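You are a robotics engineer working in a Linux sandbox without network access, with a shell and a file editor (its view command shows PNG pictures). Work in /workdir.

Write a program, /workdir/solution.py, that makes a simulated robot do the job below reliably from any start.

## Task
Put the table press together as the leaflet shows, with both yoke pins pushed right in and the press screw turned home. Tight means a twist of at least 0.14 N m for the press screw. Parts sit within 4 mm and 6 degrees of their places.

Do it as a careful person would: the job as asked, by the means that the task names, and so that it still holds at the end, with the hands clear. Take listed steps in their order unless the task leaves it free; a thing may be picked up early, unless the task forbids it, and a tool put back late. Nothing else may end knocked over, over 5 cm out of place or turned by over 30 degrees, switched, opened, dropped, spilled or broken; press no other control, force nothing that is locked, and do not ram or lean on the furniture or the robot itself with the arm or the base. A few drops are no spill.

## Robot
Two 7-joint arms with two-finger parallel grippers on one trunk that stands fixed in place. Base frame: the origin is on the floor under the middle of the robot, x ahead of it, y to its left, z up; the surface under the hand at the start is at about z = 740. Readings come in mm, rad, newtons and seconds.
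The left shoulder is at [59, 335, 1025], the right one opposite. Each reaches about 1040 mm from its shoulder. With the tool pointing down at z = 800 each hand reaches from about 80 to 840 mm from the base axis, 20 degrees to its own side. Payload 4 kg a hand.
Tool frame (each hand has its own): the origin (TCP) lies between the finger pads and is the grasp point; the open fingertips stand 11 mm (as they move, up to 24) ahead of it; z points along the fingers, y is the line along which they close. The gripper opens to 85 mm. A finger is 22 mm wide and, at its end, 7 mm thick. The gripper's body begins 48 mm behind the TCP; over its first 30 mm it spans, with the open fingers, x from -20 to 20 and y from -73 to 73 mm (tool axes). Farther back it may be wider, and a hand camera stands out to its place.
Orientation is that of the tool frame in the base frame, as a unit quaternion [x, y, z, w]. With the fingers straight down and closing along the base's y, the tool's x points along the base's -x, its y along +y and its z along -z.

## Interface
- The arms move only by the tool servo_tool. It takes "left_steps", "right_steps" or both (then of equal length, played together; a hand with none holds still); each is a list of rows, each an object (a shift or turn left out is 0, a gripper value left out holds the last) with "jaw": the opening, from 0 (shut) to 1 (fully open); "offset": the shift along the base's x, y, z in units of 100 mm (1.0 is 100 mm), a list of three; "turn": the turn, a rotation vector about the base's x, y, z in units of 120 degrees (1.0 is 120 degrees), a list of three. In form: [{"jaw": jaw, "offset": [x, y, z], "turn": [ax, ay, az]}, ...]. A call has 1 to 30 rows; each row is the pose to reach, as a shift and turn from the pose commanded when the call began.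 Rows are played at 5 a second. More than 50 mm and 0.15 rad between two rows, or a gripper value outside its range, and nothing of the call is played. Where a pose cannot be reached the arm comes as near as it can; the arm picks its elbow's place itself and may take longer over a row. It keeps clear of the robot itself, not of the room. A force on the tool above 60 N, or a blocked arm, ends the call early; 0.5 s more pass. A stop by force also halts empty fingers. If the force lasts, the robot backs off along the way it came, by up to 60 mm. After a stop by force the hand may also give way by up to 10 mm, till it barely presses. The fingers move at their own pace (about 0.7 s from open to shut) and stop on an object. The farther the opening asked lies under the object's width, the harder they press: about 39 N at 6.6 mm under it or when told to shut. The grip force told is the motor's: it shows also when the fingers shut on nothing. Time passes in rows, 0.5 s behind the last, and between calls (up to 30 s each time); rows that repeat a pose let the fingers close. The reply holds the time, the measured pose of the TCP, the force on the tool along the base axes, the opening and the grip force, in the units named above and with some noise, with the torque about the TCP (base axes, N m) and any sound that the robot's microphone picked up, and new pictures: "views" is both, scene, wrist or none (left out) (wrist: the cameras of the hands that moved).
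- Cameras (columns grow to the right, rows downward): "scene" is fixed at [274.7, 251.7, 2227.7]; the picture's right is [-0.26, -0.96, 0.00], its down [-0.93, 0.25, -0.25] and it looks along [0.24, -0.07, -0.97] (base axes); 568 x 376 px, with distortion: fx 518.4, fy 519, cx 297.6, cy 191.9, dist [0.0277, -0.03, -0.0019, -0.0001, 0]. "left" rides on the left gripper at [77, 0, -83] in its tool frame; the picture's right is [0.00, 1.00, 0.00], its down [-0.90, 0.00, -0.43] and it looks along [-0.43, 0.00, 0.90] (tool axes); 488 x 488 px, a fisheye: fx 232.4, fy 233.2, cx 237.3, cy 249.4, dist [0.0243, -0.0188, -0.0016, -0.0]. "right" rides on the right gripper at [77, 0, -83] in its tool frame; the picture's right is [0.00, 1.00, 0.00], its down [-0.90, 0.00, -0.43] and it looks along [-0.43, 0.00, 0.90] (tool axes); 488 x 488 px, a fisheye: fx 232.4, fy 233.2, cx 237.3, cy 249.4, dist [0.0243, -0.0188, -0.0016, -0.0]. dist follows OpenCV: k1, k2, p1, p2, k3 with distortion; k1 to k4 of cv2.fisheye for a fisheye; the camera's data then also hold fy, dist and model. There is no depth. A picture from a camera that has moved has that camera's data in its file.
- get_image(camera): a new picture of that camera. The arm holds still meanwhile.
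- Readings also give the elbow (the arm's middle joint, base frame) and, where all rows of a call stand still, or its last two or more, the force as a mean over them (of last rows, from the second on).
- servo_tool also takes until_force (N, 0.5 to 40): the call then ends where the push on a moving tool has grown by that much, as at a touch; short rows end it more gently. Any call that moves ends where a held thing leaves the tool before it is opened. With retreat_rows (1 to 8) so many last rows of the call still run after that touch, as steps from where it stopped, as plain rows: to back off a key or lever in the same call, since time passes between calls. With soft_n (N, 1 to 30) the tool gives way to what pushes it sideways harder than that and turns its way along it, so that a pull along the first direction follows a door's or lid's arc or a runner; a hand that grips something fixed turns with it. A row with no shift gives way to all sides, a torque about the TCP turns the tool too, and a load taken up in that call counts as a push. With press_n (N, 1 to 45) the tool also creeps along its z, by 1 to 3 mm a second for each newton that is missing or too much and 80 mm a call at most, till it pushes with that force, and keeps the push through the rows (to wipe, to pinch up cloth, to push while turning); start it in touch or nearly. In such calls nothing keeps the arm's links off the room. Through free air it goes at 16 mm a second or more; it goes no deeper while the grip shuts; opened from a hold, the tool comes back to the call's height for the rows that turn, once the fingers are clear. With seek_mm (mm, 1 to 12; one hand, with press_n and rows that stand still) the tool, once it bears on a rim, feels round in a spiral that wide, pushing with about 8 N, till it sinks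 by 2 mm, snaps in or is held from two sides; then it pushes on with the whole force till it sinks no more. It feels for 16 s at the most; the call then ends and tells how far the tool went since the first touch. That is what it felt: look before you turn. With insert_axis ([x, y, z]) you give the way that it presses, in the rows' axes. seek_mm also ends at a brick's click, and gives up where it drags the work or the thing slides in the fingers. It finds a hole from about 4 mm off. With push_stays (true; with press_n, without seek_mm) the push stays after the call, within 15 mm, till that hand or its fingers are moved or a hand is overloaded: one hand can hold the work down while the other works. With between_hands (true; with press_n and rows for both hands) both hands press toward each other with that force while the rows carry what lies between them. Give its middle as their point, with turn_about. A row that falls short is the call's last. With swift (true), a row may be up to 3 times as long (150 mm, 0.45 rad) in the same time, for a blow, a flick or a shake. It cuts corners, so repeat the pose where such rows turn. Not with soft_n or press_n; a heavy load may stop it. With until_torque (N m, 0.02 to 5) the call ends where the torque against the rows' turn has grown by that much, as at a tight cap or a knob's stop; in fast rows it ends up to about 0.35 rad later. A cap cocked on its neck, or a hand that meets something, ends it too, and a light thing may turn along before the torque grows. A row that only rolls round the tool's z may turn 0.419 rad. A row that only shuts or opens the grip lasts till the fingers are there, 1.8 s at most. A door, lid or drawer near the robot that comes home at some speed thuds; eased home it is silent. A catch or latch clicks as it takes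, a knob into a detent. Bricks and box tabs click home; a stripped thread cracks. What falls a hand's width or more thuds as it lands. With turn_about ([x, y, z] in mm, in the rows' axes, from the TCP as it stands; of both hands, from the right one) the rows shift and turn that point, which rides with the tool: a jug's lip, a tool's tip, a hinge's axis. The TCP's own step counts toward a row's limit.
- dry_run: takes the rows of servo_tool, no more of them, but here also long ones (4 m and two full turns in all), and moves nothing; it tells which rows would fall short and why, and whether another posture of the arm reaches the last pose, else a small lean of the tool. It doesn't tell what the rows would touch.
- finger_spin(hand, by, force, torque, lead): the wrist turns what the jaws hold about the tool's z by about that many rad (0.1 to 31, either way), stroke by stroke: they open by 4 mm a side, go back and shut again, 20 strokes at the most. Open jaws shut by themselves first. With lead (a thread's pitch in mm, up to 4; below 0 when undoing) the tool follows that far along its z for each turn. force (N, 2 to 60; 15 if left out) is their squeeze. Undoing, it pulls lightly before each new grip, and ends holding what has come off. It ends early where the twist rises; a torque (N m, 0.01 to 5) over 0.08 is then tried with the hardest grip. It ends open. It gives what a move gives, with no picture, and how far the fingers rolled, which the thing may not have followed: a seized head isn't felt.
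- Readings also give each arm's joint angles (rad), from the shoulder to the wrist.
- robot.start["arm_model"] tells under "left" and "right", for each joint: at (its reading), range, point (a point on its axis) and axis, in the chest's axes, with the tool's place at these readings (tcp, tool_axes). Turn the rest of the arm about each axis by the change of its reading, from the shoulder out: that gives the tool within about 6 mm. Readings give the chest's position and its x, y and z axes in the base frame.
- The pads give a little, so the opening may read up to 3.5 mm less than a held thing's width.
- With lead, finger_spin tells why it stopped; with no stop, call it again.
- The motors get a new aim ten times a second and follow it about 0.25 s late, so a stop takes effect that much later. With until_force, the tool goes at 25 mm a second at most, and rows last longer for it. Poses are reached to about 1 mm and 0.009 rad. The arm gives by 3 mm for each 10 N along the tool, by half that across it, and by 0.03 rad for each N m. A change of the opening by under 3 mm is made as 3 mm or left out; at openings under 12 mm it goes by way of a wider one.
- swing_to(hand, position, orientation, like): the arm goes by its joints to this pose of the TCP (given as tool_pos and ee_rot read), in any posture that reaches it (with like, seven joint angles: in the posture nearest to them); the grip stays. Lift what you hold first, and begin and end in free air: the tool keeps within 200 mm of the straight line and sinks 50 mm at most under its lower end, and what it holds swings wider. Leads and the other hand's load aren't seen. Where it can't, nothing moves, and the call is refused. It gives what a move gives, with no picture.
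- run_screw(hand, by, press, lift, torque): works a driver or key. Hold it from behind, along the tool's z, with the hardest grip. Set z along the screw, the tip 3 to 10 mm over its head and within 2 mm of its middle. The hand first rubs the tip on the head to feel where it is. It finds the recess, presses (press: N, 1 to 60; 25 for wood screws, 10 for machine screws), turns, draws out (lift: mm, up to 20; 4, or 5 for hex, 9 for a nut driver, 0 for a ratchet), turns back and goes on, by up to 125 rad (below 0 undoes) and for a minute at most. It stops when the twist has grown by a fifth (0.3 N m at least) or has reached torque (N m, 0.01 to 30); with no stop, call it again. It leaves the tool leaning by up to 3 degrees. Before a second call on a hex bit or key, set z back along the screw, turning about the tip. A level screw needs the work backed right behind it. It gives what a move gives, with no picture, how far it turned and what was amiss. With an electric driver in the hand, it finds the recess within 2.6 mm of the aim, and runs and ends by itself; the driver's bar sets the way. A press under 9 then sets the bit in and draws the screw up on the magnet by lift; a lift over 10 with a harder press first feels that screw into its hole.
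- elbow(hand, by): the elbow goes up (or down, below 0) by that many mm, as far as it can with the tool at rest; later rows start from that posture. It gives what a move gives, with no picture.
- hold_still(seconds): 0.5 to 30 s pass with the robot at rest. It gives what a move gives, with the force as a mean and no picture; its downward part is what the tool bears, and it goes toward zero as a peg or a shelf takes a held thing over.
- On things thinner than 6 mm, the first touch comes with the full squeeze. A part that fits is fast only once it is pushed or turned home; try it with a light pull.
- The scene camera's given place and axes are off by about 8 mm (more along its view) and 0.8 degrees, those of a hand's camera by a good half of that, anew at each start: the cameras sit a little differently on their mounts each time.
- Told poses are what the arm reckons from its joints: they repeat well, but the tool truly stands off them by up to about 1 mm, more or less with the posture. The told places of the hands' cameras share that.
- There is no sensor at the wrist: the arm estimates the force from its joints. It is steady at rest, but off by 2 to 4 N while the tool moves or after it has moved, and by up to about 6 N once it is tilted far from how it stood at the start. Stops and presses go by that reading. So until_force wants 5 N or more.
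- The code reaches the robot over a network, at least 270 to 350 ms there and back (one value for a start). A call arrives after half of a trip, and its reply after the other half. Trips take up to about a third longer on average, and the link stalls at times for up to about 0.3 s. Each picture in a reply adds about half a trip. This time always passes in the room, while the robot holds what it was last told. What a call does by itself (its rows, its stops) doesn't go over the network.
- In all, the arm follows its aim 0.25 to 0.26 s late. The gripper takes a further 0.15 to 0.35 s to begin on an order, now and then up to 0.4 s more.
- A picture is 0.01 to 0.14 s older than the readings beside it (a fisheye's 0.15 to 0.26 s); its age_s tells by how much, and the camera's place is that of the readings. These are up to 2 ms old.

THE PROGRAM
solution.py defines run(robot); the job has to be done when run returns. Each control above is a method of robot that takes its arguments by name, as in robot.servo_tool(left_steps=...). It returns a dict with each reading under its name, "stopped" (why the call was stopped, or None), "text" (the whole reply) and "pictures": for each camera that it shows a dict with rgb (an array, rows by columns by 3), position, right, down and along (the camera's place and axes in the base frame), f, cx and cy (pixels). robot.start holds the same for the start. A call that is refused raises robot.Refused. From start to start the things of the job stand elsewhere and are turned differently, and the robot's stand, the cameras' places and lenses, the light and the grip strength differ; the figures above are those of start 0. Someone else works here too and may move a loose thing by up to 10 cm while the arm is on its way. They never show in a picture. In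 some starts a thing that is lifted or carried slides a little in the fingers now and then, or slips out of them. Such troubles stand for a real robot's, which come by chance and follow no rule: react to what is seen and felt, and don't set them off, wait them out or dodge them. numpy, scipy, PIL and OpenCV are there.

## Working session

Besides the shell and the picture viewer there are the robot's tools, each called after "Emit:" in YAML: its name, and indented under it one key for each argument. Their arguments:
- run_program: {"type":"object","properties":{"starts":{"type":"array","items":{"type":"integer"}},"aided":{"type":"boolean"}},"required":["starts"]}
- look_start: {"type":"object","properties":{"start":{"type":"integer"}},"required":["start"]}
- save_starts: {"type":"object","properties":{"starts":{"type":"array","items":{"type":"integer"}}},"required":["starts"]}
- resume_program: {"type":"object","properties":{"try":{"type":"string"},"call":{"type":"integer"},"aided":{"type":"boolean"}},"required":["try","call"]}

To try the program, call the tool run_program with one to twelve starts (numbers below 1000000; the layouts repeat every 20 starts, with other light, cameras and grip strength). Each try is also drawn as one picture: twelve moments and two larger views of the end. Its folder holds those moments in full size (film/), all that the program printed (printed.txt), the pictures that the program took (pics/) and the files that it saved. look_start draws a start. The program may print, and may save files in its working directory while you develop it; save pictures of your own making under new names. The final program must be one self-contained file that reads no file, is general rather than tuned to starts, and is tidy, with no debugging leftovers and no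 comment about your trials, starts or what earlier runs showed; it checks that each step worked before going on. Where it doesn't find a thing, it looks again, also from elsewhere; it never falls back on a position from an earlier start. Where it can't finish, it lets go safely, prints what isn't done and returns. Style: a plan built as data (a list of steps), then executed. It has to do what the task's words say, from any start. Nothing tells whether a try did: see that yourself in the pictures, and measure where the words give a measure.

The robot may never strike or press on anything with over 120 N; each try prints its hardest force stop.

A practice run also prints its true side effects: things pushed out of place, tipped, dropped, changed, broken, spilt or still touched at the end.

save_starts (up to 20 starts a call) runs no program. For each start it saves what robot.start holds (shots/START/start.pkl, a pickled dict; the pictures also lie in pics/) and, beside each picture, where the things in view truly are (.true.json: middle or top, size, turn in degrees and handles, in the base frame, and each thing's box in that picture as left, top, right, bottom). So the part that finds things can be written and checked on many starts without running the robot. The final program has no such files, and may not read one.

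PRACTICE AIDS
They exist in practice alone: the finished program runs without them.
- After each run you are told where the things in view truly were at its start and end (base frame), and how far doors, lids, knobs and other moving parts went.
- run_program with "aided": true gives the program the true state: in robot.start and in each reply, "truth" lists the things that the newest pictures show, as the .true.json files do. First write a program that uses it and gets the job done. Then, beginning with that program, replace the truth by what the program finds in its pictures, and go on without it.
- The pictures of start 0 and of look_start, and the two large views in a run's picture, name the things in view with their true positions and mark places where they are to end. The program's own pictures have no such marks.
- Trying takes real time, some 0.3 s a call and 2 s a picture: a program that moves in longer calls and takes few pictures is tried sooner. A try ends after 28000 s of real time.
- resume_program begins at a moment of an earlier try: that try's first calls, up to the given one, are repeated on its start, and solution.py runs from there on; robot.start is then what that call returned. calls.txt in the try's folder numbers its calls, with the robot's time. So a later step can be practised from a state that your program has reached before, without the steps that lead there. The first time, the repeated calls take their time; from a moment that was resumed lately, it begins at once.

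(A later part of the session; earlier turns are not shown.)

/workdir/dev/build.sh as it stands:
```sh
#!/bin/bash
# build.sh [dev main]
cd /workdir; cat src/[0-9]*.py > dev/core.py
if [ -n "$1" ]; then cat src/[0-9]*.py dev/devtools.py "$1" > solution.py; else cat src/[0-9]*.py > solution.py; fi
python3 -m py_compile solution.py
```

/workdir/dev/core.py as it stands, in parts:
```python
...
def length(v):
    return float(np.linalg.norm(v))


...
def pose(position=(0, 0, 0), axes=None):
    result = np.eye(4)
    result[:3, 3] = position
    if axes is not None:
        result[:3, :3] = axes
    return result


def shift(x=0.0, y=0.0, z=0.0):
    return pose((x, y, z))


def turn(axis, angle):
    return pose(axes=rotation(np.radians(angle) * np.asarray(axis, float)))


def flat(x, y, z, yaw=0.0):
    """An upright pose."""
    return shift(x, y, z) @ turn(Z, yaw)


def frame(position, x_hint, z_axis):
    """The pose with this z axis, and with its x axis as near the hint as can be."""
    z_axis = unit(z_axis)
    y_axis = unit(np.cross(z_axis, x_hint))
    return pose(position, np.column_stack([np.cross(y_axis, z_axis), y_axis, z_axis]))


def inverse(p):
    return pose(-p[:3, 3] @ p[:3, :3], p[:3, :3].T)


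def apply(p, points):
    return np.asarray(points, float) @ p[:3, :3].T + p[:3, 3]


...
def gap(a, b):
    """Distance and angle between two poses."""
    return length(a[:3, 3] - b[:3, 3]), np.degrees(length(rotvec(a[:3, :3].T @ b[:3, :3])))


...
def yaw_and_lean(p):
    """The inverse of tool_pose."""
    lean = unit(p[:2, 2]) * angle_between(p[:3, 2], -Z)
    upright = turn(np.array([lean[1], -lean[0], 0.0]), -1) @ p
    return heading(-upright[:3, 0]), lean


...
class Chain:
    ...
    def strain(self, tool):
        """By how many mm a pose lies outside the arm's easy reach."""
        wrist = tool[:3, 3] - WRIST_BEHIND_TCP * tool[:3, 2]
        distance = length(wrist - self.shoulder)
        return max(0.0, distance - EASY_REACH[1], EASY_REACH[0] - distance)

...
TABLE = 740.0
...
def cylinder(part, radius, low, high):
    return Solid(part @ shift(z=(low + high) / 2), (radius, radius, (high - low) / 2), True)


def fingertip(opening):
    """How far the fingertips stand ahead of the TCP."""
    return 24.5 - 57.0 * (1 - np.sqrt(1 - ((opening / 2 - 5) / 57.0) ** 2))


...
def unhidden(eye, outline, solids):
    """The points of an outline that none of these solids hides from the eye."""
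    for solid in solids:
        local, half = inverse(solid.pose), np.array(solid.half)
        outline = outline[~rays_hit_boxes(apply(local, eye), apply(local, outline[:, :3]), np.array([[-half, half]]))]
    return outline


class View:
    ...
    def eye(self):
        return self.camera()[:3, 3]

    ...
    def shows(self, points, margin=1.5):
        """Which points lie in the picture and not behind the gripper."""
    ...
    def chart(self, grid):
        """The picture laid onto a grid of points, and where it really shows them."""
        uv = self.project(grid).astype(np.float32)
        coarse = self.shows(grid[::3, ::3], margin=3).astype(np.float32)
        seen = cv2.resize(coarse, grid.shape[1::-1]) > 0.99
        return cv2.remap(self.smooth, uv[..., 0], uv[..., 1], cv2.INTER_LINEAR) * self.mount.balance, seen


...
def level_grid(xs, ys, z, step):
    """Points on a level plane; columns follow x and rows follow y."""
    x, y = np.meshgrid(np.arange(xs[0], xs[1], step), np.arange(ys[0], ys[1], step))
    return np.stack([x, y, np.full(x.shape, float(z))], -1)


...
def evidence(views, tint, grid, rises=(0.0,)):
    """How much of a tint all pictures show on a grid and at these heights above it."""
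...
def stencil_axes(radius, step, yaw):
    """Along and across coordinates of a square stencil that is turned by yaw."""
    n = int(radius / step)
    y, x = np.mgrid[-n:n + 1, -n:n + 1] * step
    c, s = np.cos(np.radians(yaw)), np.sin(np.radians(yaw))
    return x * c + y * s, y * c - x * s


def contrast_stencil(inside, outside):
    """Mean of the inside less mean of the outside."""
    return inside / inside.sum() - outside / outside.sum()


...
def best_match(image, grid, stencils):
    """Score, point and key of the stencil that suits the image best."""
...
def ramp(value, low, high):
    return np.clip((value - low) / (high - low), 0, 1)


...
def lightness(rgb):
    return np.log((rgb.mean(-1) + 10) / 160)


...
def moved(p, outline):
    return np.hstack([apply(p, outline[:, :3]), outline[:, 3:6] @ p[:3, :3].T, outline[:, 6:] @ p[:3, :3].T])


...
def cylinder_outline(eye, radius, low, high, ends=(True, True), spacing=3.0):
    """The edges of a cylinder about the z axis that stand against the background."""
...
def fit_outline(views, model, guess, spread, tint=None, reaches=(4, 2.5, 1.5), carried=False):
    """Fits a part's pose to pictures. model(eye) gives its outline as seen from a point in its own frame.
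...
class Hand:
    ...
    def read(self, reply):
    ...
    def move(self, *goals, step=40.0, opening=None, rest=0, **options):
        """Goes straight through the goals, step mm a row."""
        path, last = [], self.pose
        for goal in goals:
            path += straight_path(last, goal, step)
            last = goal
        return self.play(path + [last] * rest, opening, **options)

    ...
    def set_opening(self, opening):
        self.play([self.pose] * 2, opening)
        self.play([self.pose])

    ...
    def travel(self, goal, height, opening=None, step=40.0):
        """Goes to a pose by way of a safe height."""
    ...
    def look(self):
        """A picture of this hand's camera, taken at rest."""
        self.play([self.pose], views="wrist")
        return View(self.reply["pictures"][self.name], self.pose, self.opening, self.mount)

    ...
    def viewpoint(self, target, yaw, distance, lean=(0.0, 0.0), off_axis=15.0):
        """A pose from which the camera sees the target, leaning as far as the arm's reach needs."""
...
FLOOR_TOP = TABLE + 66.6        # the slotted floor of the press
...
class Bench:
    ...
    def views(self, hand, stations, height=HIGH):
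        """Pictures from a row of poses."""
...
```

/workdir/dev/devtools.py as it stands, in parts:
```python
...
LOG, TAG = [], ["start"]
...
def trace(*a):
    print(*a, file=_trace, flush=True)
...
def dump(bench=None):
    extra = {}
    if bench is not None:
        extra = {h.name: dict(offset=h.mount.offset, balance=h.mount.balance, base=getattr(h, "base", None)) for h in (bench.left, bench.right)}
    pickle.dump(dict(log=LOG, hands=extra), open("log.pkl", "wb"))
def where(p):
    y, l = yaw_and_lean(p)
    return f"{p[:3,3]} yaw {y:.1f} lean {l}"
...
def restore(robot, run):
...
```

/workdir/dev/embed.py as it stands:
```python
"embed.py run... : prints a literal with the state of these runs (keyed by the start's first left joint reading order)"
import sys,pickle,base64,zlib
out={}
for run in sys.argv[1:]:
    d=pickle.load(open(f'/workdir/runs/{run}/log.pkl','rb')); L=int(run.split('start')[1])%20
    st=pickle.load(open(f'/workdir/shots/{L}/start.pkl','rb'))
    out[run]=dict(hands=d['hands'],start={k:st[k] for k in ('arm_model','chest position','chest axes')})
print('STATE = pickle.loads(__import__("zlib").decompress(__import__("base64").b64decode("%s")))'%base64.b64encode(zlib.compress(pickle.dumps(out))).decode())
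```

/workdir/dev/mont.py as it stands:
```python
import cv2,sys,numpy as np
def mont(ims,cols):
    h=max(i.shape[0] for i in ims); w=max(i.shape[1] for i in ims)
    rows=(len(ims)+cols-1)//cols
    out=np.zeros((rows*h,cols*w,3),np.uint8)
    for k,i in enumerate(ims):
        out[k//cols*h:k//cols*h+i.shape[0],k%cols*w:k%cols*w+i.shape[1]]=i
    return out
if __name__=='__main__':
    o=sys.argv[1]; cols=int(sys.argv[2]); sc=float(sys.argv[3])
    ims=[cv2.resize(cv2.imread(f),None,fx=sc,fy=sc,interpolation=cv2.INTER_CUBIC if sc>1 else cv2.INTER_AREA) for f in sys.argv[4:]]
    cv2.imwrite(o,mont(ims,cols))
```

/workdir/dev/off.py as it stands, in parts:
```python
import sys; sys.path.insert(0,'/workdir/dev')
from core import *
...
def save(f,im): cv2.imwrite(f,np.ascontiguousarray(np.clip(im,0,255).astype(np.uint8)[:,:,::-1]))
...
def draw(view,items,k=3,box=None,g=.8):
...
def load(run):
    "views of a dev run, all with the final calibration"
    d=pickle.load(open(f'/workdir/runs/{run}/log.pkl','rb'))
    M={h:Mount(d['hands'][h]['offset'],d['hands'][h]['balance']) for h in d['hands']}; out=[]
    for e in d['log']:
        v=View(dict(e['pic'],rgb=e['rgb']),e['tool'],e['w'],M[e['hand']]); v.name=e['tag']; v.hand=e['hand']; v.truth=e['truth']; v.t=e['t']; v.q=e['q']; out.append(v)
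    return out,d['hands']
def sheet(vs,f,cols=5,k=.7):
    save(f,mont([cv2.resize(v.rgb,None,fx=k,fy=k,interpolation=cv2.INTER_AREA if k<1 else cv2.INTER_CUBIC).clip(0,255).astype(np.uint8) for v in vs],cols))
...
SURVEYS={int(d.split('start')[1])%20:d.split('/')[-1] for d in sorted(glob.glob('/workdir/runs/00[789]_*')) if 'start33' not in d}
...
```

View /workdir/v/a.png

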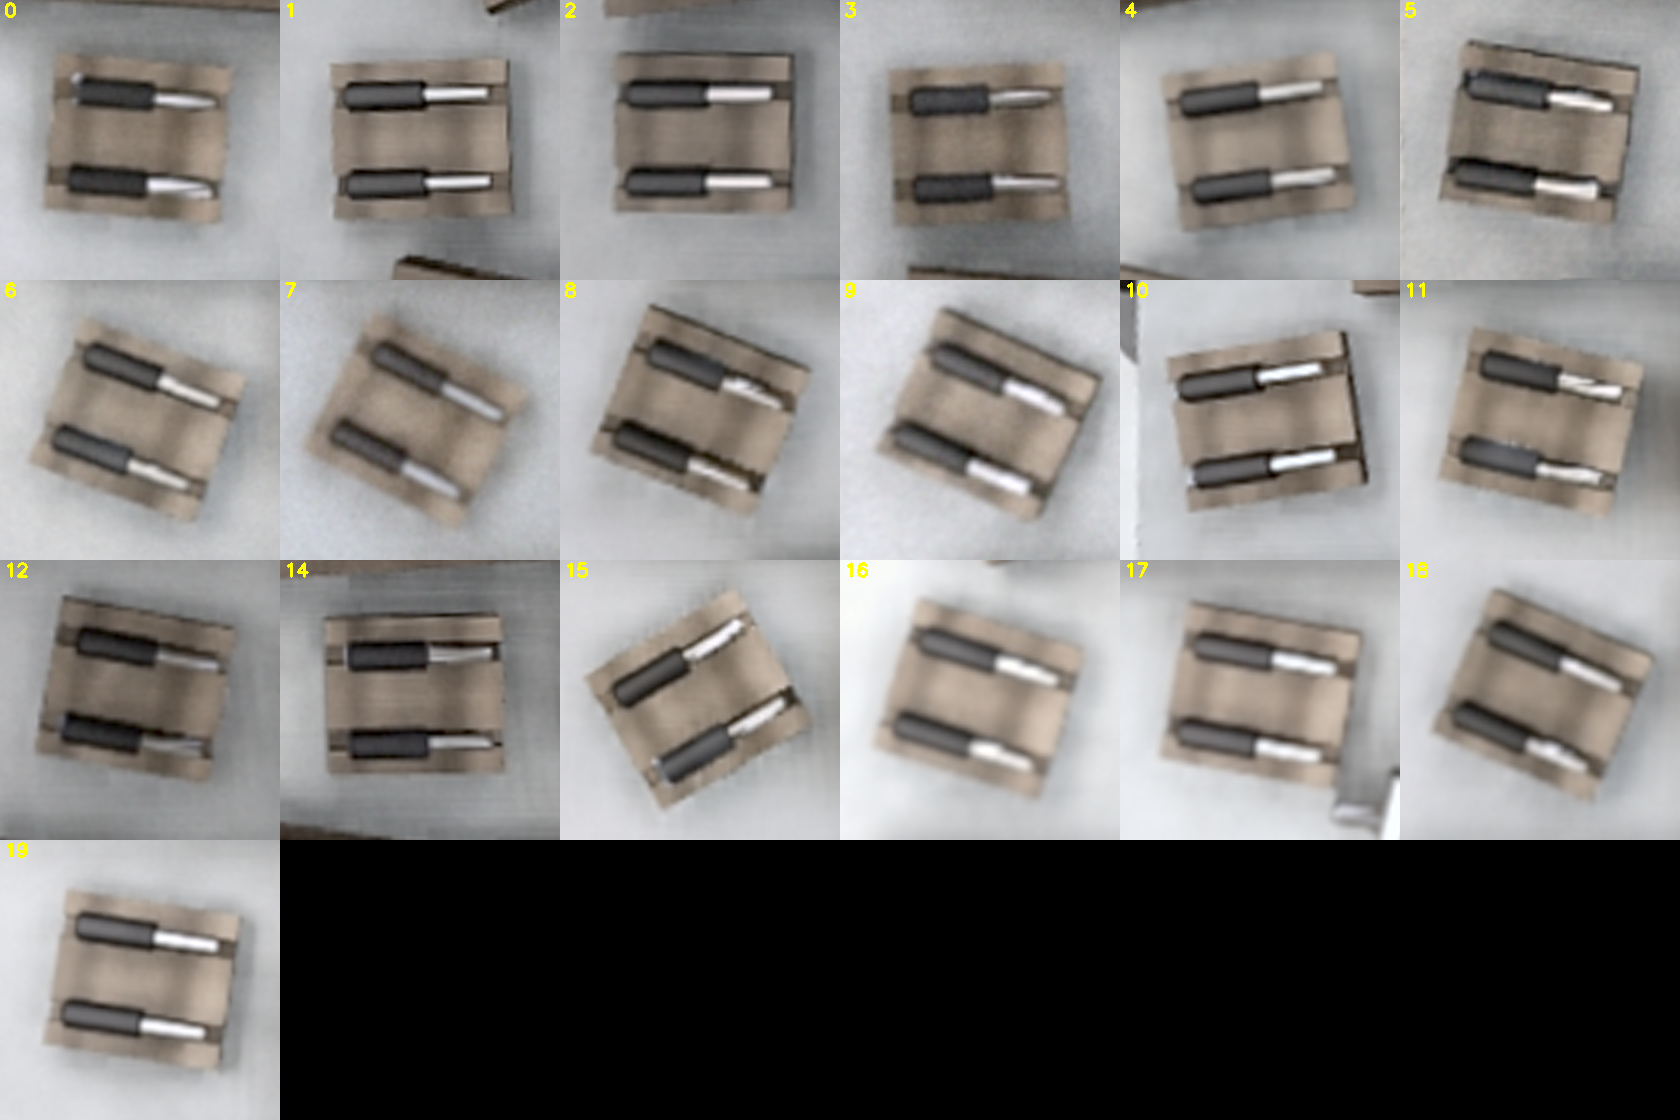

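```bash
cd /workdir; cat > /tmp/s.py <<'E'
import sys; sys.path.insert(0,'/workdir/dev')
from off import *
ims=[]
for L in sorted(SURVEYS):
    vs,H=load(SURVEYS[L]); rv=[v for v in vs if v.name=='survey' and v.hand=='right']
    b=H['right']['base'][:3,3]
    g=level_grid((b[0]+20,b[0]+340),(b[1]-440,b[1]-120),752,1.0)
    v=rv[1] if len(rv)>1 else rv[0]
    best=None
    for v in rv:
        rgb,seen=v.chart(g); w=seen/np.linalg.norm(g-v.eye,axis=-1)**30*1e80
        if best is None: best=rgb*w[...,None]; W=w
        else: best=best+rgb*w[...,None]; W=W+w
    im=best/(W[...,None]+1e-30)
    im=(255*(im.clip(0)/255)**.9).clip(0,255).astype(np.uint8)[::-1][:320,:320].copy(); cv2.putText(im,f"{L} {b[:2].round()}",(4,16),0,.5,(255,255,0),2); ims.append(im)
save('v/a.png',mont(ims,5))
E
python3 /tmp/s.py
```

```text
(no output)
```

View /workdir/v/a.png

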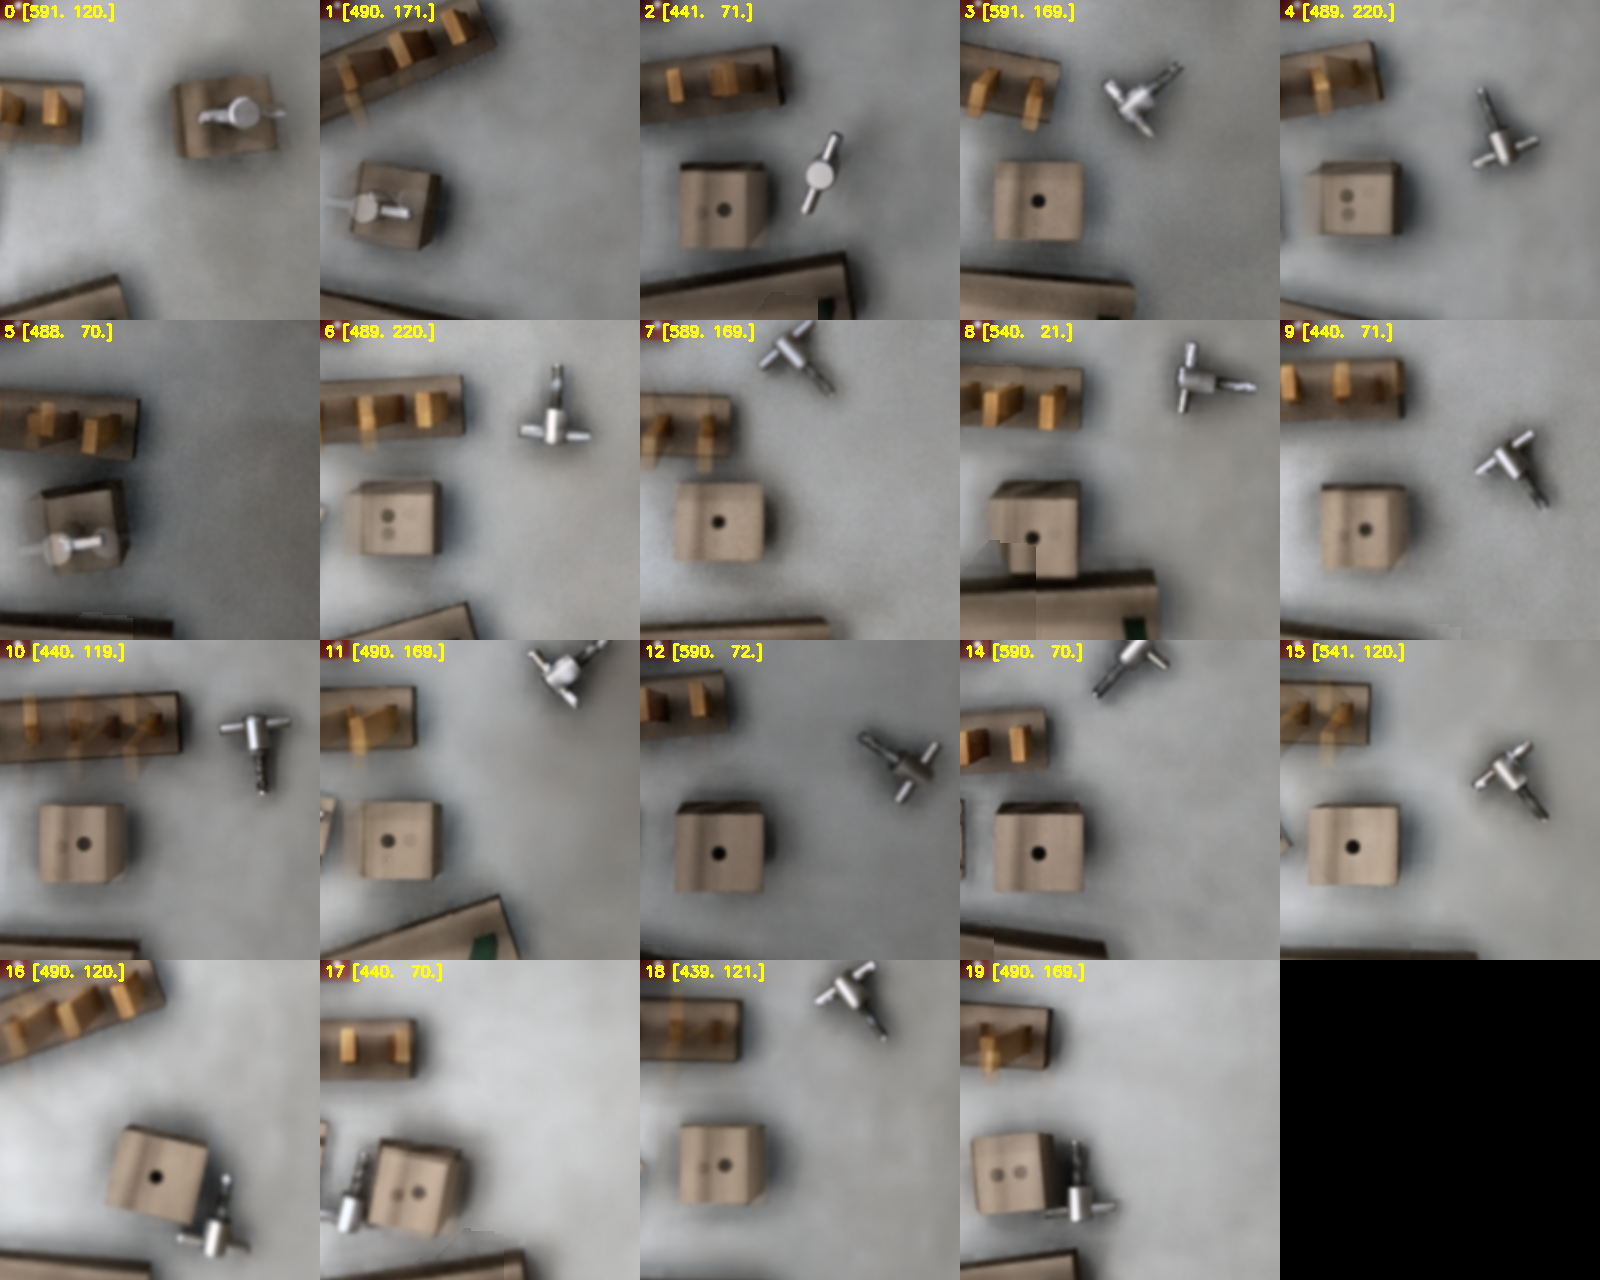

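```bash
cd /workdir; cat > /tmp/scr.py <<'E'
import sys; sys.path.insert(0,'/workdir/dev')
from off import *
SHAFT_RADIUS, SHAFT_LENGTH, HUB_RADIUS, SCREW_LENGTH = 6.0, 43.0, 13.0, 77.0
TOMMY_RADIUS, TOMMY_HALF, TOMMY_AT = 5.75, 36.0, 68.0
TOMMY = shift(z=TOMMY_AT) @ turn(Y, 90)
def screw_outline(eye):
    hub = cylinder(np.eye(4), HUB_RADIUS + 0.5, SHAFT_LENGTH, SCREW_LENGTH)
    tommy = cylinder(TOMMY, TOMMY_RADIUS + 0.5, -TOMMY_HALF, TOMMY_HALF)
    return np.vstack([
        unhidden(eye, cylinder_outline(eye, SHAFT_RADIUS, 0, SHAFT_LENGTH, (True, False), 2.0), [hub, tommy]),
        unhidden(eye, cylinder_outline(eye, HUB_RADIUS, SHAFT_LENGTH, SCREW_LENGTH, spacing=2.0), [tommy]),
        unhidden(eye, moved(TOMMY, cylinder_outline(apply(inverse(TOMMY), eye), TOMMY_RADIUS, -TOMMY_HALF, TOMMY_HALF, spacing=2.0)), [hub])])
def glitter(rgb):
    light = lightness(rgb).astype(np.float32)
    rough = np.hypot(cv2.Sobel(light, -1, 1, 0), cv2.Sobel(light, -1, 0, 1)) / 8
    wood = cv2.dilate(ramp((rgb[...,0]-rgb[...,2])/(rgb.max(-1)+30),.09,.15).astype(np.float32), np.ones((3,3)))
    return ramp(rough, 0.02, 0.12) * (1 - wood)
def lying(x,y,yaw):
    incline=np.degrees(np.arctan2(HUB_RADIUS-SHAFT_RADIUS,SHAFT_LENGTH))
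    return flat(x,y,TABLE+SHAFT_RADIUS,yaw)@turn(Z,90)@turn(X,90-incline)
def find_screw(views, area):
    out=[]
    for mode,z in (('lie',TABLE+12),('up',TABLE+72)):
        grid=level_grid(*area,z,2.0); g=evidence(views,glitter,grid)
        st=[]
        for yaw in range(0,360 if mode=='lie' else 180,6):
            a,c=stencil_axes(62,2.0,yaw)
            def shape(m):
                if mode=='lie':
                    s=a+50
                    return ((abs(c)<6+m)&(s>-m)&(s<43))|((abs(c)<13+m)&(s>43-m)&(s<77+m))|((abs(c)<36+m)&(abs(s-68)<5.75+m))
                return (np.hypot(a,c)<13+m)|((abs(a)<36+m)&(abs(c)<5.75+m))
            st.append((yaw,contrast_stencil(shape(1.5),shape(12)&~shape(5))))
        sc,p,yaw=best_match(g,grid,st)
        if mode=='lie':
            f=fit_outline(views,screw_outline,lying(*p[:2],yaw)@shift(z=-50.6)@shift(y=0)@np.eye(4),(4,0,4,0,5,0)) if 0 else None
            tip=p-50*turn(Z,yaw)[:3,0]; f=fit_outline(views,screw_outline,lying(*tip[:2],yaw),(4,1,4,0,5,0))
        else:
            f=fit_outline(views,screw_outline,flat(*p[:2],z-68,yaw),(4,4,5,0,0,5))
        out.append((mode,sc,f,g))
    return out
if __name__=='__main__':
  ims=[]
  for L in sorted(SURVEYS):
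    vs,H=load(SURVEYS[L]); rv=[v for v in vs if v.name=='survey' and v.hand=='right']
    b=H['right']['base'][:3,3]
    o=find_screw(rv,((250,950),(b[1]-520,b[1]-40)))
    print(L,*[f"{m} {s:.2f} sh {f.share:.2f} {f.count} {f.pose[:3,3].round()}" for m,s,f,g in o])
    m,s,f,g=max(o,key=lambda r:r[1]*r[2].share)
    v=min([v for v in rv if v.shows(f.pose[:3,3])],key=lambda v:length(v.eye-f.pose[:3,3]))
    ims.append(draw(v,[(f.pose,lambda e:screw_outline(e)[::3])],k=3,box=80))
  save('v/a.png',mont(ims,7))
E
python3 /tmp/scr.py
```

```text
0 lie 0.26 sh 0.20 97 [360.  40. 746.] up 0.46 sh 0.19 29 [ 260. -323.  747.]
1 lie 0.31 sh 0.36 65 [251.  80. 746.] up 0.46 sh 0.19 30 [ 258. -314.  744.]
2 lie 0.35 sh 0.38 177 [ 431. -274.  746.] up 0.53 sh 0.69 347 [ 652. -208.  739.]
3 lie 0.56 sh 0.51 326 [830. -18. 747.] up 0.51 sh 0.27 47 [ 256. -319.  747.]
4 lie 0.46 sh 0.58 384 [710.   9. 743.] up 0.50 sh 0.17 39 [ 255. -244.  744.]
5 lie 0.29 sh 0.43 188 [ 423. -286.  745.] up 0.47 sh 0.24 44 [ 255. -339.  747.]
6 lie 0.48 sh 0.58 383 [748.  52. 746.] up 0.47 sh 0.25 37 [266. 141. 748.]
7 lie 0.41 sh 0.54 355 [802. -25. 744.] up 0.49 sh 0.19 58 [ 264. -148.  748.]
8 lie 0.47 sh 0.64 399 [ 854. -169.  744.] up 0.49 sh 0.20 32 [ 257. -342.  747.]
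9 lie 0.37 sh 0.49 278 [ 730. -235.  743.] up 0.53 sh 0.21 43 [ 256. -354.  741.]
10 lie 0.35 sh 0.61 401 [ 724. -153.  746.] up 0.44 sh 0.18 38 [ 259. -208.  746.]
11 lie 0.49 sh 0.52 331 [799.  51. 745.] up 0.44 sh 0.21 66 [ 263. -255.  736.]
12 lie 0.40 sh 0.47 302 [ 868. -224.  745.] up 0.44 sh 0.17 38 [ 255. -345.  743.]
14 lie 0.44 sh 0.59 391 [ 747. -106.  746.] up 0.44 sh 0.22 37 [ 256. -343.  746.]
15 lie 0.42 sh 0.60 376 [ 825. -178.  745.] up 0.43 sh 0.20 34 [ 257. -343.  747.]
16 lie 0.45 sh 0.50 251 [ 740. -216.  746.] up 0.47 sh 0.32 87 [ 595. -396.  740.]
17 lie 0.42 sh 0.36 179 [ 500. -246.  745.] up 0.48 sh 0.11 29 [ 258. -234.  741.]
18 lie 0.47 sh 0.57 379 [704. -79. 745.] up 0.48 sh 0.17 45 [ 252. -340.  742.]
19 lie 0.37 sh 0.28 182 [ 619. -212.  746.] up 0.50 sh 0.20 31 [ 257. -314.  745.]
```

View /workdir/v/a.png

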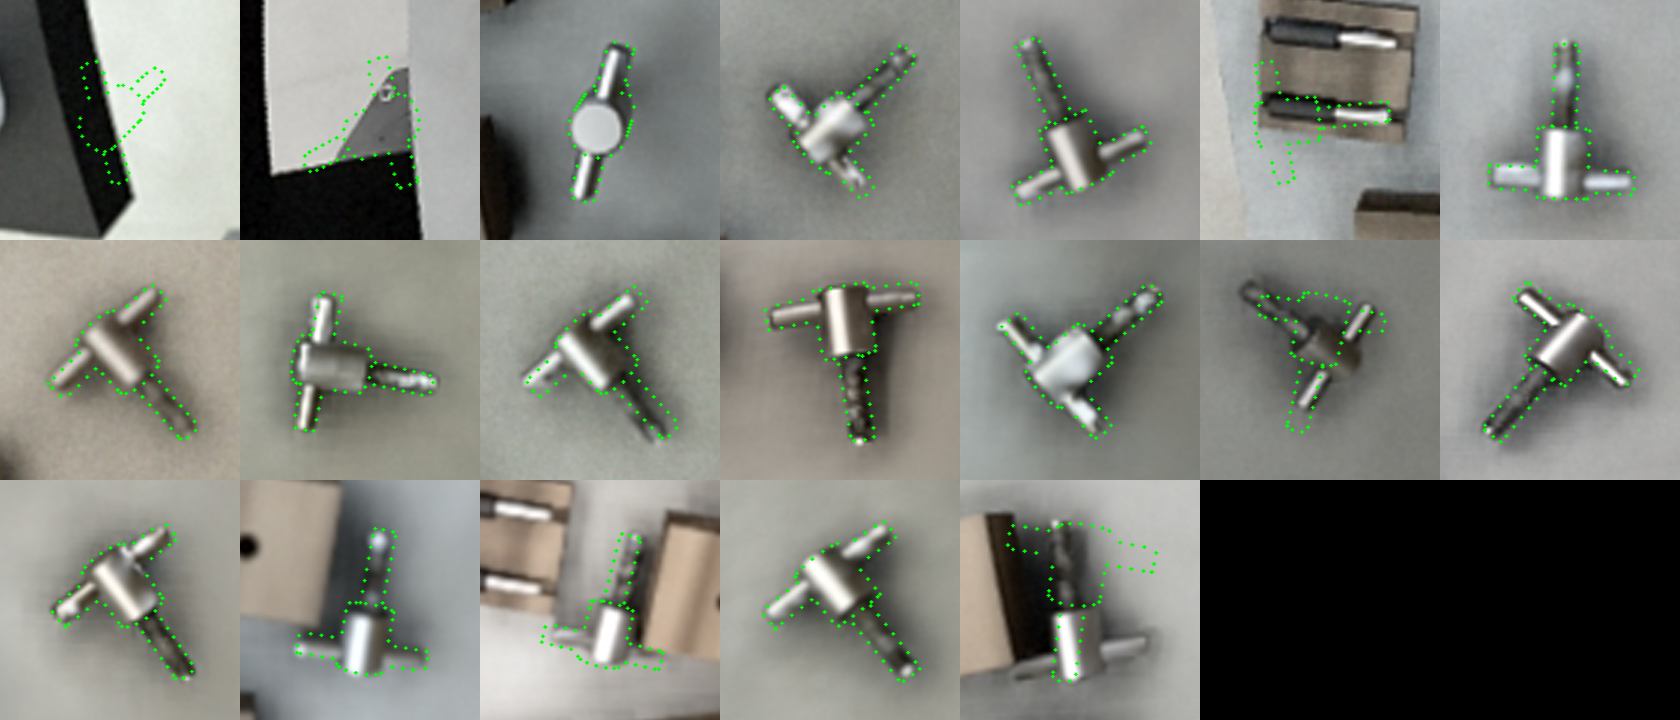

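```bash
cd /workdir; python3 - <<'E'
s=open('/tmp/scr.py').read()
body=s[s.index('SHAFT_RADIUS'):s.index('def glitter')]
open('/tmp/screwpart.py','w').write(body)
E
cat > /tmp/body.py <<'E'

def run(robot):
    bench = restore(robot, RUN)
    L, R = bench.left, bench.right
    try:
        b = R.base[:3, 3]
        pins = [frame(np.array(c) + 4 * turn(Z, -9)[:3, 0], Z, turn(Z, -9)[:3, 0]) for c in ((400, -238, 758), (393, -281, 758))]
        TAG[0] = "tray"
        c = np.array([396, -260, 752.])
        R.move(shift(-40, 0, 150) @ R.pose)
        vs = bench.views(R, [R.viewpoint(c, yaw, d, t * turn(Z, yaw)[:2, 0]) for yaw, d, t in ((-9, 170, 0), (-99, 170, 40), (-189, 170, 10))], 900)
        for i, p in enumerate(pins):
            f = fit_outline(vs, pin_outline, p, (2, 3, 3, 4, 2, 0)); trace("pin", f.share, f.count, f.pose[:3, 3], f.pose[:3, 2]); pins[i] = frame((*f.pose[:2, 3], 758), Z, f.pose[:3, 2] * (1, 1, 0))
        for pin, side, tilt, roll in ((pins[1], -1, 15, 30), (pins[0], 1, 25, 0)):
            # pin frame: x up, z toward the tip
            hold = frame((0, 0, -14), -Z, -X) @ turn(Y, -tilt) @ shift(z=7 - fingertip(16))
            trace("hold", where(pin @ hold))
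            TAG[0] = "pin pre"
            R.travel(shift(z=45) @ pin @ hold, 1030, opening=28)
            f = fit_outline([R.look()], pin_outline, pin, (0, 3, 3, 4, 0, 0)); trace("refit", f.share, f.count, (inverse(pin) @ f.pose)[:3, 3]); pin = f.pose
            r = R.move(shift(z=20) @ pin @ hold, pin @ hold, step=10, until_force=8)
            R.set_opening(0); trace("grip", str(r)[:40], R.opening, gap(R.pose, pin @ hold))
            held = inverse(R.pose) @ pin
            R.move(shift(z=40) @ R.pose, step=15)
            TAG[0] = "pin lifted"
            f = fit_outline([R.look()], pin_outline, held, (2, .3, 2, .5, 3, 0), carried=True); trace("inhand", f.share, f.count, (inverse(held) @ f.pose)[:3, 3], (inverse(held) @ f.pose)[:3, 2])
            mouth = R.base @ shift(-12.6, side * 116, 786 - FLOOR_TOP) @ frame((0, 0, -32), Z, X) @ shift(32, 0, -32) @ turn(Z, -side * roll)
            def at(u, v, d): return shift(*(R.base[:3, :3] @ (d, u, v))) @ mouth @ inverse(held)
            def depth(): return float(round(((R.pose @ held)[:3, 3] - mouth[:3, 3]) @ R.base[:3, 0], 1))
            trace("mouth", mouth[:3, 3], where(at(0, 0, 0)), R.chain.strain(at(0, 0, 0)))
            R.travel(at(0, 75, -15), 1030); TAG[0] = "pin over"; R.look(); LOG[-1]["truth"] = held
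            R.move(at(0, 0, -15), at(0, 0, -3), step=20); TAG[0] = "pin hover"; R.look(); LOG[-1]["truth"] = held
            def peck(u, v):
                R.move(shift(x=-3 - depth()) @ R.pose, at(u, v, -3))
                R.move(at(u, v, 5), step=2, until_force=6)
                return depth()
            grid = [-2, -1, 0, 1, 2]
            res = np.array([[peck(u, v) for u in grid] for v in grid])
            trace("pecks rows v cols u\n", res)
            ok = np.argwhere(res > 3.5)
            v, u = ok.mean(0) - 2
            trace("centre", u, v, peck(u, v))
            for d in range(8, 40, 3):
                f0 = R.force
                r = R.move(shift(x=d - depth()) @ R.pose, step=1.5, until_force=20, soft_n=3)
                trace("  push", d, depth(), R.force, R.moment, str(r)[:50], R.reply["text"][R.reply["text"].find("sound"):][:60] if "sound" in R.reply["text"] else "")
                if r and d > 25: break
            TAG[0] = "pin in"; R.look()
            R.set_opening(26); R.move(R.pose @ shift(z=-50)); R.look()
            R.move(shift(-40, 0, 60) @ R.pose)
        TAG[0] = "screw"
        c = np.array([585., -255, 800])
        bench.views(R, [R.viewpoint(c, yaw, d, t * turn(Z, yaw)[:2, 0]) for yaw, d, t in ((0, 190, 10), (-90, 190, 10), (-180, 190, 0), (-90, 190, 40))], 1030)
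    except Exception:
        traceback.print_exc()
    dump(bench)
E
(python3 dev/embed.py 014_start25; echo 'RUN="014_start25"'; cat /tmp/screwpart.py /tmp/body.py) > dev/m_pin.py; dev/build.sh dev/m_pin.py; tail -1 runs/014_start25/calls.txt
python3 - <<'E'
import sys; sys.path.insert(0,'/workdir/dev')
from off import *
pin=frame((0,0,0),Z,X)
hold = frame((0, 0, -14), -Z, -X) @ turn(Y, -15) @ shift(z=7 - fingertip(16))
print(yaw_and_lean(pin@hold),(pin@hold)[:3,3])
for side in (1,-1):
    mouth = shift(-12.6, side * 116, 786 - FLOOR_TOP) @ frame((0, 0, -32), Z, X) @ shift(32, 0, -32) @ turn(Z, -side * 30)
    print(mouth[:3,3],yaw_and_lean(mouth@hold))
E
```

```text
125 280.7 s servo_tool
(-0.0, array([15.,  0.])) [-18.51   0.    16.83]
[-44.6 116.  -20.6] (4.040676980711128, array([ 15.69, -29.29]))
[ -44.6 -116.   -20.6] (-4.040676980711128, array([15.69, 29.29]))
```

Emit:
resume_program:
  try: "014_start25"
  call: 125

```text
start 25: the program ran to its end; ended at 600 s after 179 calls; force stops 0; side effects: none; picture: runs/015_start25/film.png
truly, at the start (base frame, mm): oak stave middle [369.0, 266.0, 796.0], turned -88.0 degrees; oak stave middle [411.0, 267.0, 796.0], turned -88.0 degrees; oak stave middle [453.0, 269.0, 796.0], turned -88.0 degrees; oak stave middle [495.0, 271.0, 796.0], turned -88.0 degrees; oak stave middle [537.0, 273.0, 796.0], turned -88.0 degrees; oak stave middle [579.0, 274.0, 796.0], turned -88.0 degrees; oak stave middle [417.0, -141.0, 796.0], turned -95.0 degrees; oak stave middle [459.0, -145.0, 796.0], turned -95.0 degrees; oak stave middle [501.0, -148.0, 796.0], turned -95.0 degrees; oak stave middle [543.0, -152.0, 796.0], turned -95.0 degrees; oak stave middle [585.0, -155.0, 796.0], turned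 -95.0 degrees; oak stave middle [626.0, -159.0, 796.0], turned -95.0 degrees; yoke pin middle [400.0, -238.0, 758.0], turned -99.0 degrees; yoke pin middle [393.0, -281.0, 758.0], turned -99.0 degrees; top hoop middle [552.0, 440.0, 749.0], turned 160.0 degrees; pressing plate middle [626.0, 77.0, 787.0], turned 104.0 degrees
truly, at the end (base frame, mm): oak stave middle [369.0, 266.0, 796.0], turned -88.0 degrees; oak stave middle [411.0, 267.0, 796.0], turned -88.0 degrees; oak stave middle [453.0, 269.0, 796.0], turned -88.0 degrees; oak stave middle [495.0, 271.0, 796.0], turned -88.0 degrees; oak stave middle [537.0, 273.0, 796.0], turned -88.0 degrees; oak stave middle [579.0, 274.0, 796.0], turned -88.0 degrees; oak stave middle [457.0, -147.0, 796.0], turned -95.0 degrees; oak stave middle [495.0, -151.0, 796.0], turned -95.0 degrees; oak stave middle [537.0, -155.0, 796.0], turned -96.0 degrees; oak stave middle [578.0, -159.0, 796.0], turned -95.0 degrees; oak stave middle [620.0, -162.0, 796.0], turned -95.0 degrees; oak stave middle [662.0, -166.0, 796.0], turned -95.0 degrees; yoke pin middle [403.0, -233.0, 758.0], turned -101.0 degrees; yoke pin middle [473.0, -45.0, 786.0], turned -90.0 degrees; top hoop middle [552.0, 440.0, 749.0], turned 160.0 degrees; pressing plate middle [491.0, 70.0, 854.0], turned 104.0 degrees
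Traceback (most recent call last):
  File "solution.py", line 1172, in run
    bench.views(R, [R.viewpoint(c, yaw, d, t * turn(Z, yaw)[:2, 0]) for yaw, d, t in ((0, 190, 10), (-90, 190, 10), (-180, 190, 0), (-90, 190, 40))], 1030)
    ~~~~~~~~~~~^^^^^^^^^^^^^^^^^^^^^^^^^^^^^^^^^^^^^^^^^^^^^^^^^^^^^^^^^^^^^^^^^^^^^^^^^^^^^^^^^^^^^^^^^^^^^^^^^^^^^^^^^^^^^^^^^^^^^^^^^^^^^^^^^^^^^^^^^^^^
  File "solution.py", line 1039, in views
    hand.travel(station, height)
    ~~~~~~~~~~~^^^^^^^^^^^^^^^^^
  File "solution.py", line 729, in travel
    self.swing(self.eased(raised(goal, height + 60)))
    ~~~~~~~~~~^^^^^^^^^^^^^^^^^^^^^^^^^^^^^^^^^^^^^^^
  File "solution.py", line 719, in swing
    raise Failed(f"the {self.name} arm cannot reach {goal[:3, 3].round()}")
<run_path>.Failed: the right arm cannot reach [ 585. -212. 1090.]
```

```bash
cd /workdir; cat runs/015_start25/trace.txt; cat > /tmp/s.py <<'E'
import sys; sys.path.insert(0,'/workdir/dev')
from off import *
vs,H=load('015_start25')
print([(i,v.name) for i,v in enumerate(vs)])
sheet(vs[:12],'v/a.png',cols=4,k=.85)
E
python3 /tmp/s.py
```

```text
start keys ['chest position', 'chest axes', 'arm_model']
   look#0 tray right t=288
   look#1 tray right t=294
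   look#2 tray right t=300
pin 0.5435540069686411 156 [ 402.91 -237.3   756.86] [ 0.99 -0.16 -0.02]
pin 0.5017421602787456 144 [ 395.79 -281.58  756.92] [ 0.98 -0.18 -0.01]
hold [ 377.58 -278.26  774.83] yaw -10.4 lean [14.76 -2.69]
   look#3 pin pre right t=310
refit 0.6021505376344086 56 [ 0.   -0.67  0.71]
grip None 15.5 (2.6590960496350635, np.float64(0.28117223844151107))
   look#4 pin lifted right t=320
inhand 0.5737704918032787 35 [ 1.16  0.46 -0.44] [0.   0.01 1.  ]
mouth [442.26 -45.08 786.  ] [423.61 -55.17 802.47] yaw -4.8 lean [15.86 29.17] 0.0
   look#5 pin over right t=331
   look#6 pin hover right t=334
pecks rows v cols u
 [[0.8 0.9 0.7 1.2 0.9]
 [1.1 1.  1.7 2.2 0.9]
 [0.8 1.  2.3 5.  4.6]
 [1.3 1.2 4.4 4.4 4.6]
 [1.2 1.2 2.1 3.1 4.4]]
centre 1.3333333333333335 0.8333333333333335 4.6
  push 8 8.1 [-2.5  0.3 -0.5] [ 0.1  -0.24 -0.13] None 
  push 11 10.9 [-2.9  1.3  0.5] [-0.15 -0.26 -0.26] None 
  push 14 14.3 [-3.1  0.7  1.2] [-0.12 -0.19 -0.22] None 
  push 17 16.3 [-2.7  2.1  0.3] [-0.22 -0.07 -0.2 ] None 
  push 20 20.2 [-4.2  1.2  1.3] [-0.28 -0.27 -0.18] None 
  push 23 21.8 [-4.8  1.2  1. ] [-0.15 -0.3  -0.09] None 
  push 26 27.4 [-3.3  1.6  0.5] [-0.03 -0.25 -0.12] None 
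  push 29 28.4 [-4.3  1.2 -0.3] [ 0.02 -0.32 -0.09] None 
  push 32 32.4 [-4.4  2.6  0.3] [-0.21 -0.34 -0.22] None 
  push 35 32.9 [-6.5  3.4  0.8] [-0.24 -0.29 -0.22] None 
  push 38 32.8 [-14.6   1.2   3.9] [-0.2  -0.27 -0.18] None 
   look#7 pin in right t=431
   look#8 pin in right t=437
hold [ 381.82 -233.88  773.79] yaw -9.2 lean [24.68 -4.  ]
   look#9 pin pre right t=456
refit 0.46153846153846156 42 [ 0.   -1.12 -1.81]
grip None 0.0 (29.117742506458068, np.float64(1.0748788344345863))
   look#10 pin lifted right t=466
inhand 0.24074074074074073 13 [ 0.2   0.05 -0.11] [-0.01 -0.    1.  ]
mouth [444.61 186.91 786.  ] [425.69 187.59 830.8 ] yaw -1.6 lean [24.67 -0.84] 0.0
   look#11 pin over right t=472
   look#12 pin hover right t=475
pecks rows v cols u
 [[4.9 5.3 6.2 4.9 5.6]
 [4.8 4.6 5.5 4.8 5.5]
 [4.6 5.1 4.9 4.7 6.1]
 [4.9 5.2 5.2 4.9 4.1]
 [4.7 5.4 5.8 5.  4.9]]
centre 0.0 0.0 5.4
  push 8 8.3 [ 0.  -0.6 -0.1] [ 0.03 -0.18  0.11] None 
  push 11 11.0 [ 0.2 -0.2 -0.1] [-0.05 -0.11  0.06] None 
  push 14 14.1 [0.2 0.2 0.1] [-0.08  0.    0.09] None 
  push 17 16.3 [ 0.3 -0.4 -0.2] [-0.08  0.05  0.01] None 
  push 20 20.1 [ 0.3  0.1 -0.1] [-0.08  0.01  0.01] None 
  push 23 23.0 [0.3 0.  0. ] [0.05 0.05 0.04] None 
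  push 26 25.4 [-0.2  0.3 -0.5] [-0.16  0.01 -0.07] None 
  push 29 29.5 [-0.2 -0.2 -0.9] [-0.19 -0.14 -0.12] None 
  push 32 32.0 [ 0.2 -0.2 -0.3] [-0.12 -0.01 -0.08] None 
  push 35 34.7 [ 0.5 -0.3 -0.1] [-0.17  0.09 -0.01] None 
  push 38 37.3 [-2.6 -1.7  0. ] [-0.11 -0.01 -0.03] None 
   look#13 pin in right t=572
   look#14 pin in right t=577
   look#15 screw right t=585
   look#16 screw right t=591
   look#17 screw right t=598
[(0, 'tray'), (1, 'tray'), (2, 'tray'), (3, 'pin pre'), (4, 'pin lifted'), (5, 'pin over'), (6, 'pin hover'), (7, 'pin in'), (8, 'pin in'), (9, 'pin pre'), (10, 'pin lifted'), (11, 'pin over'), (12, 'pin hover'), (13, 'pin in'), (14, 'pin in'), (15, 'screw'), (16, 'screw'), (17, 'screw')]
```

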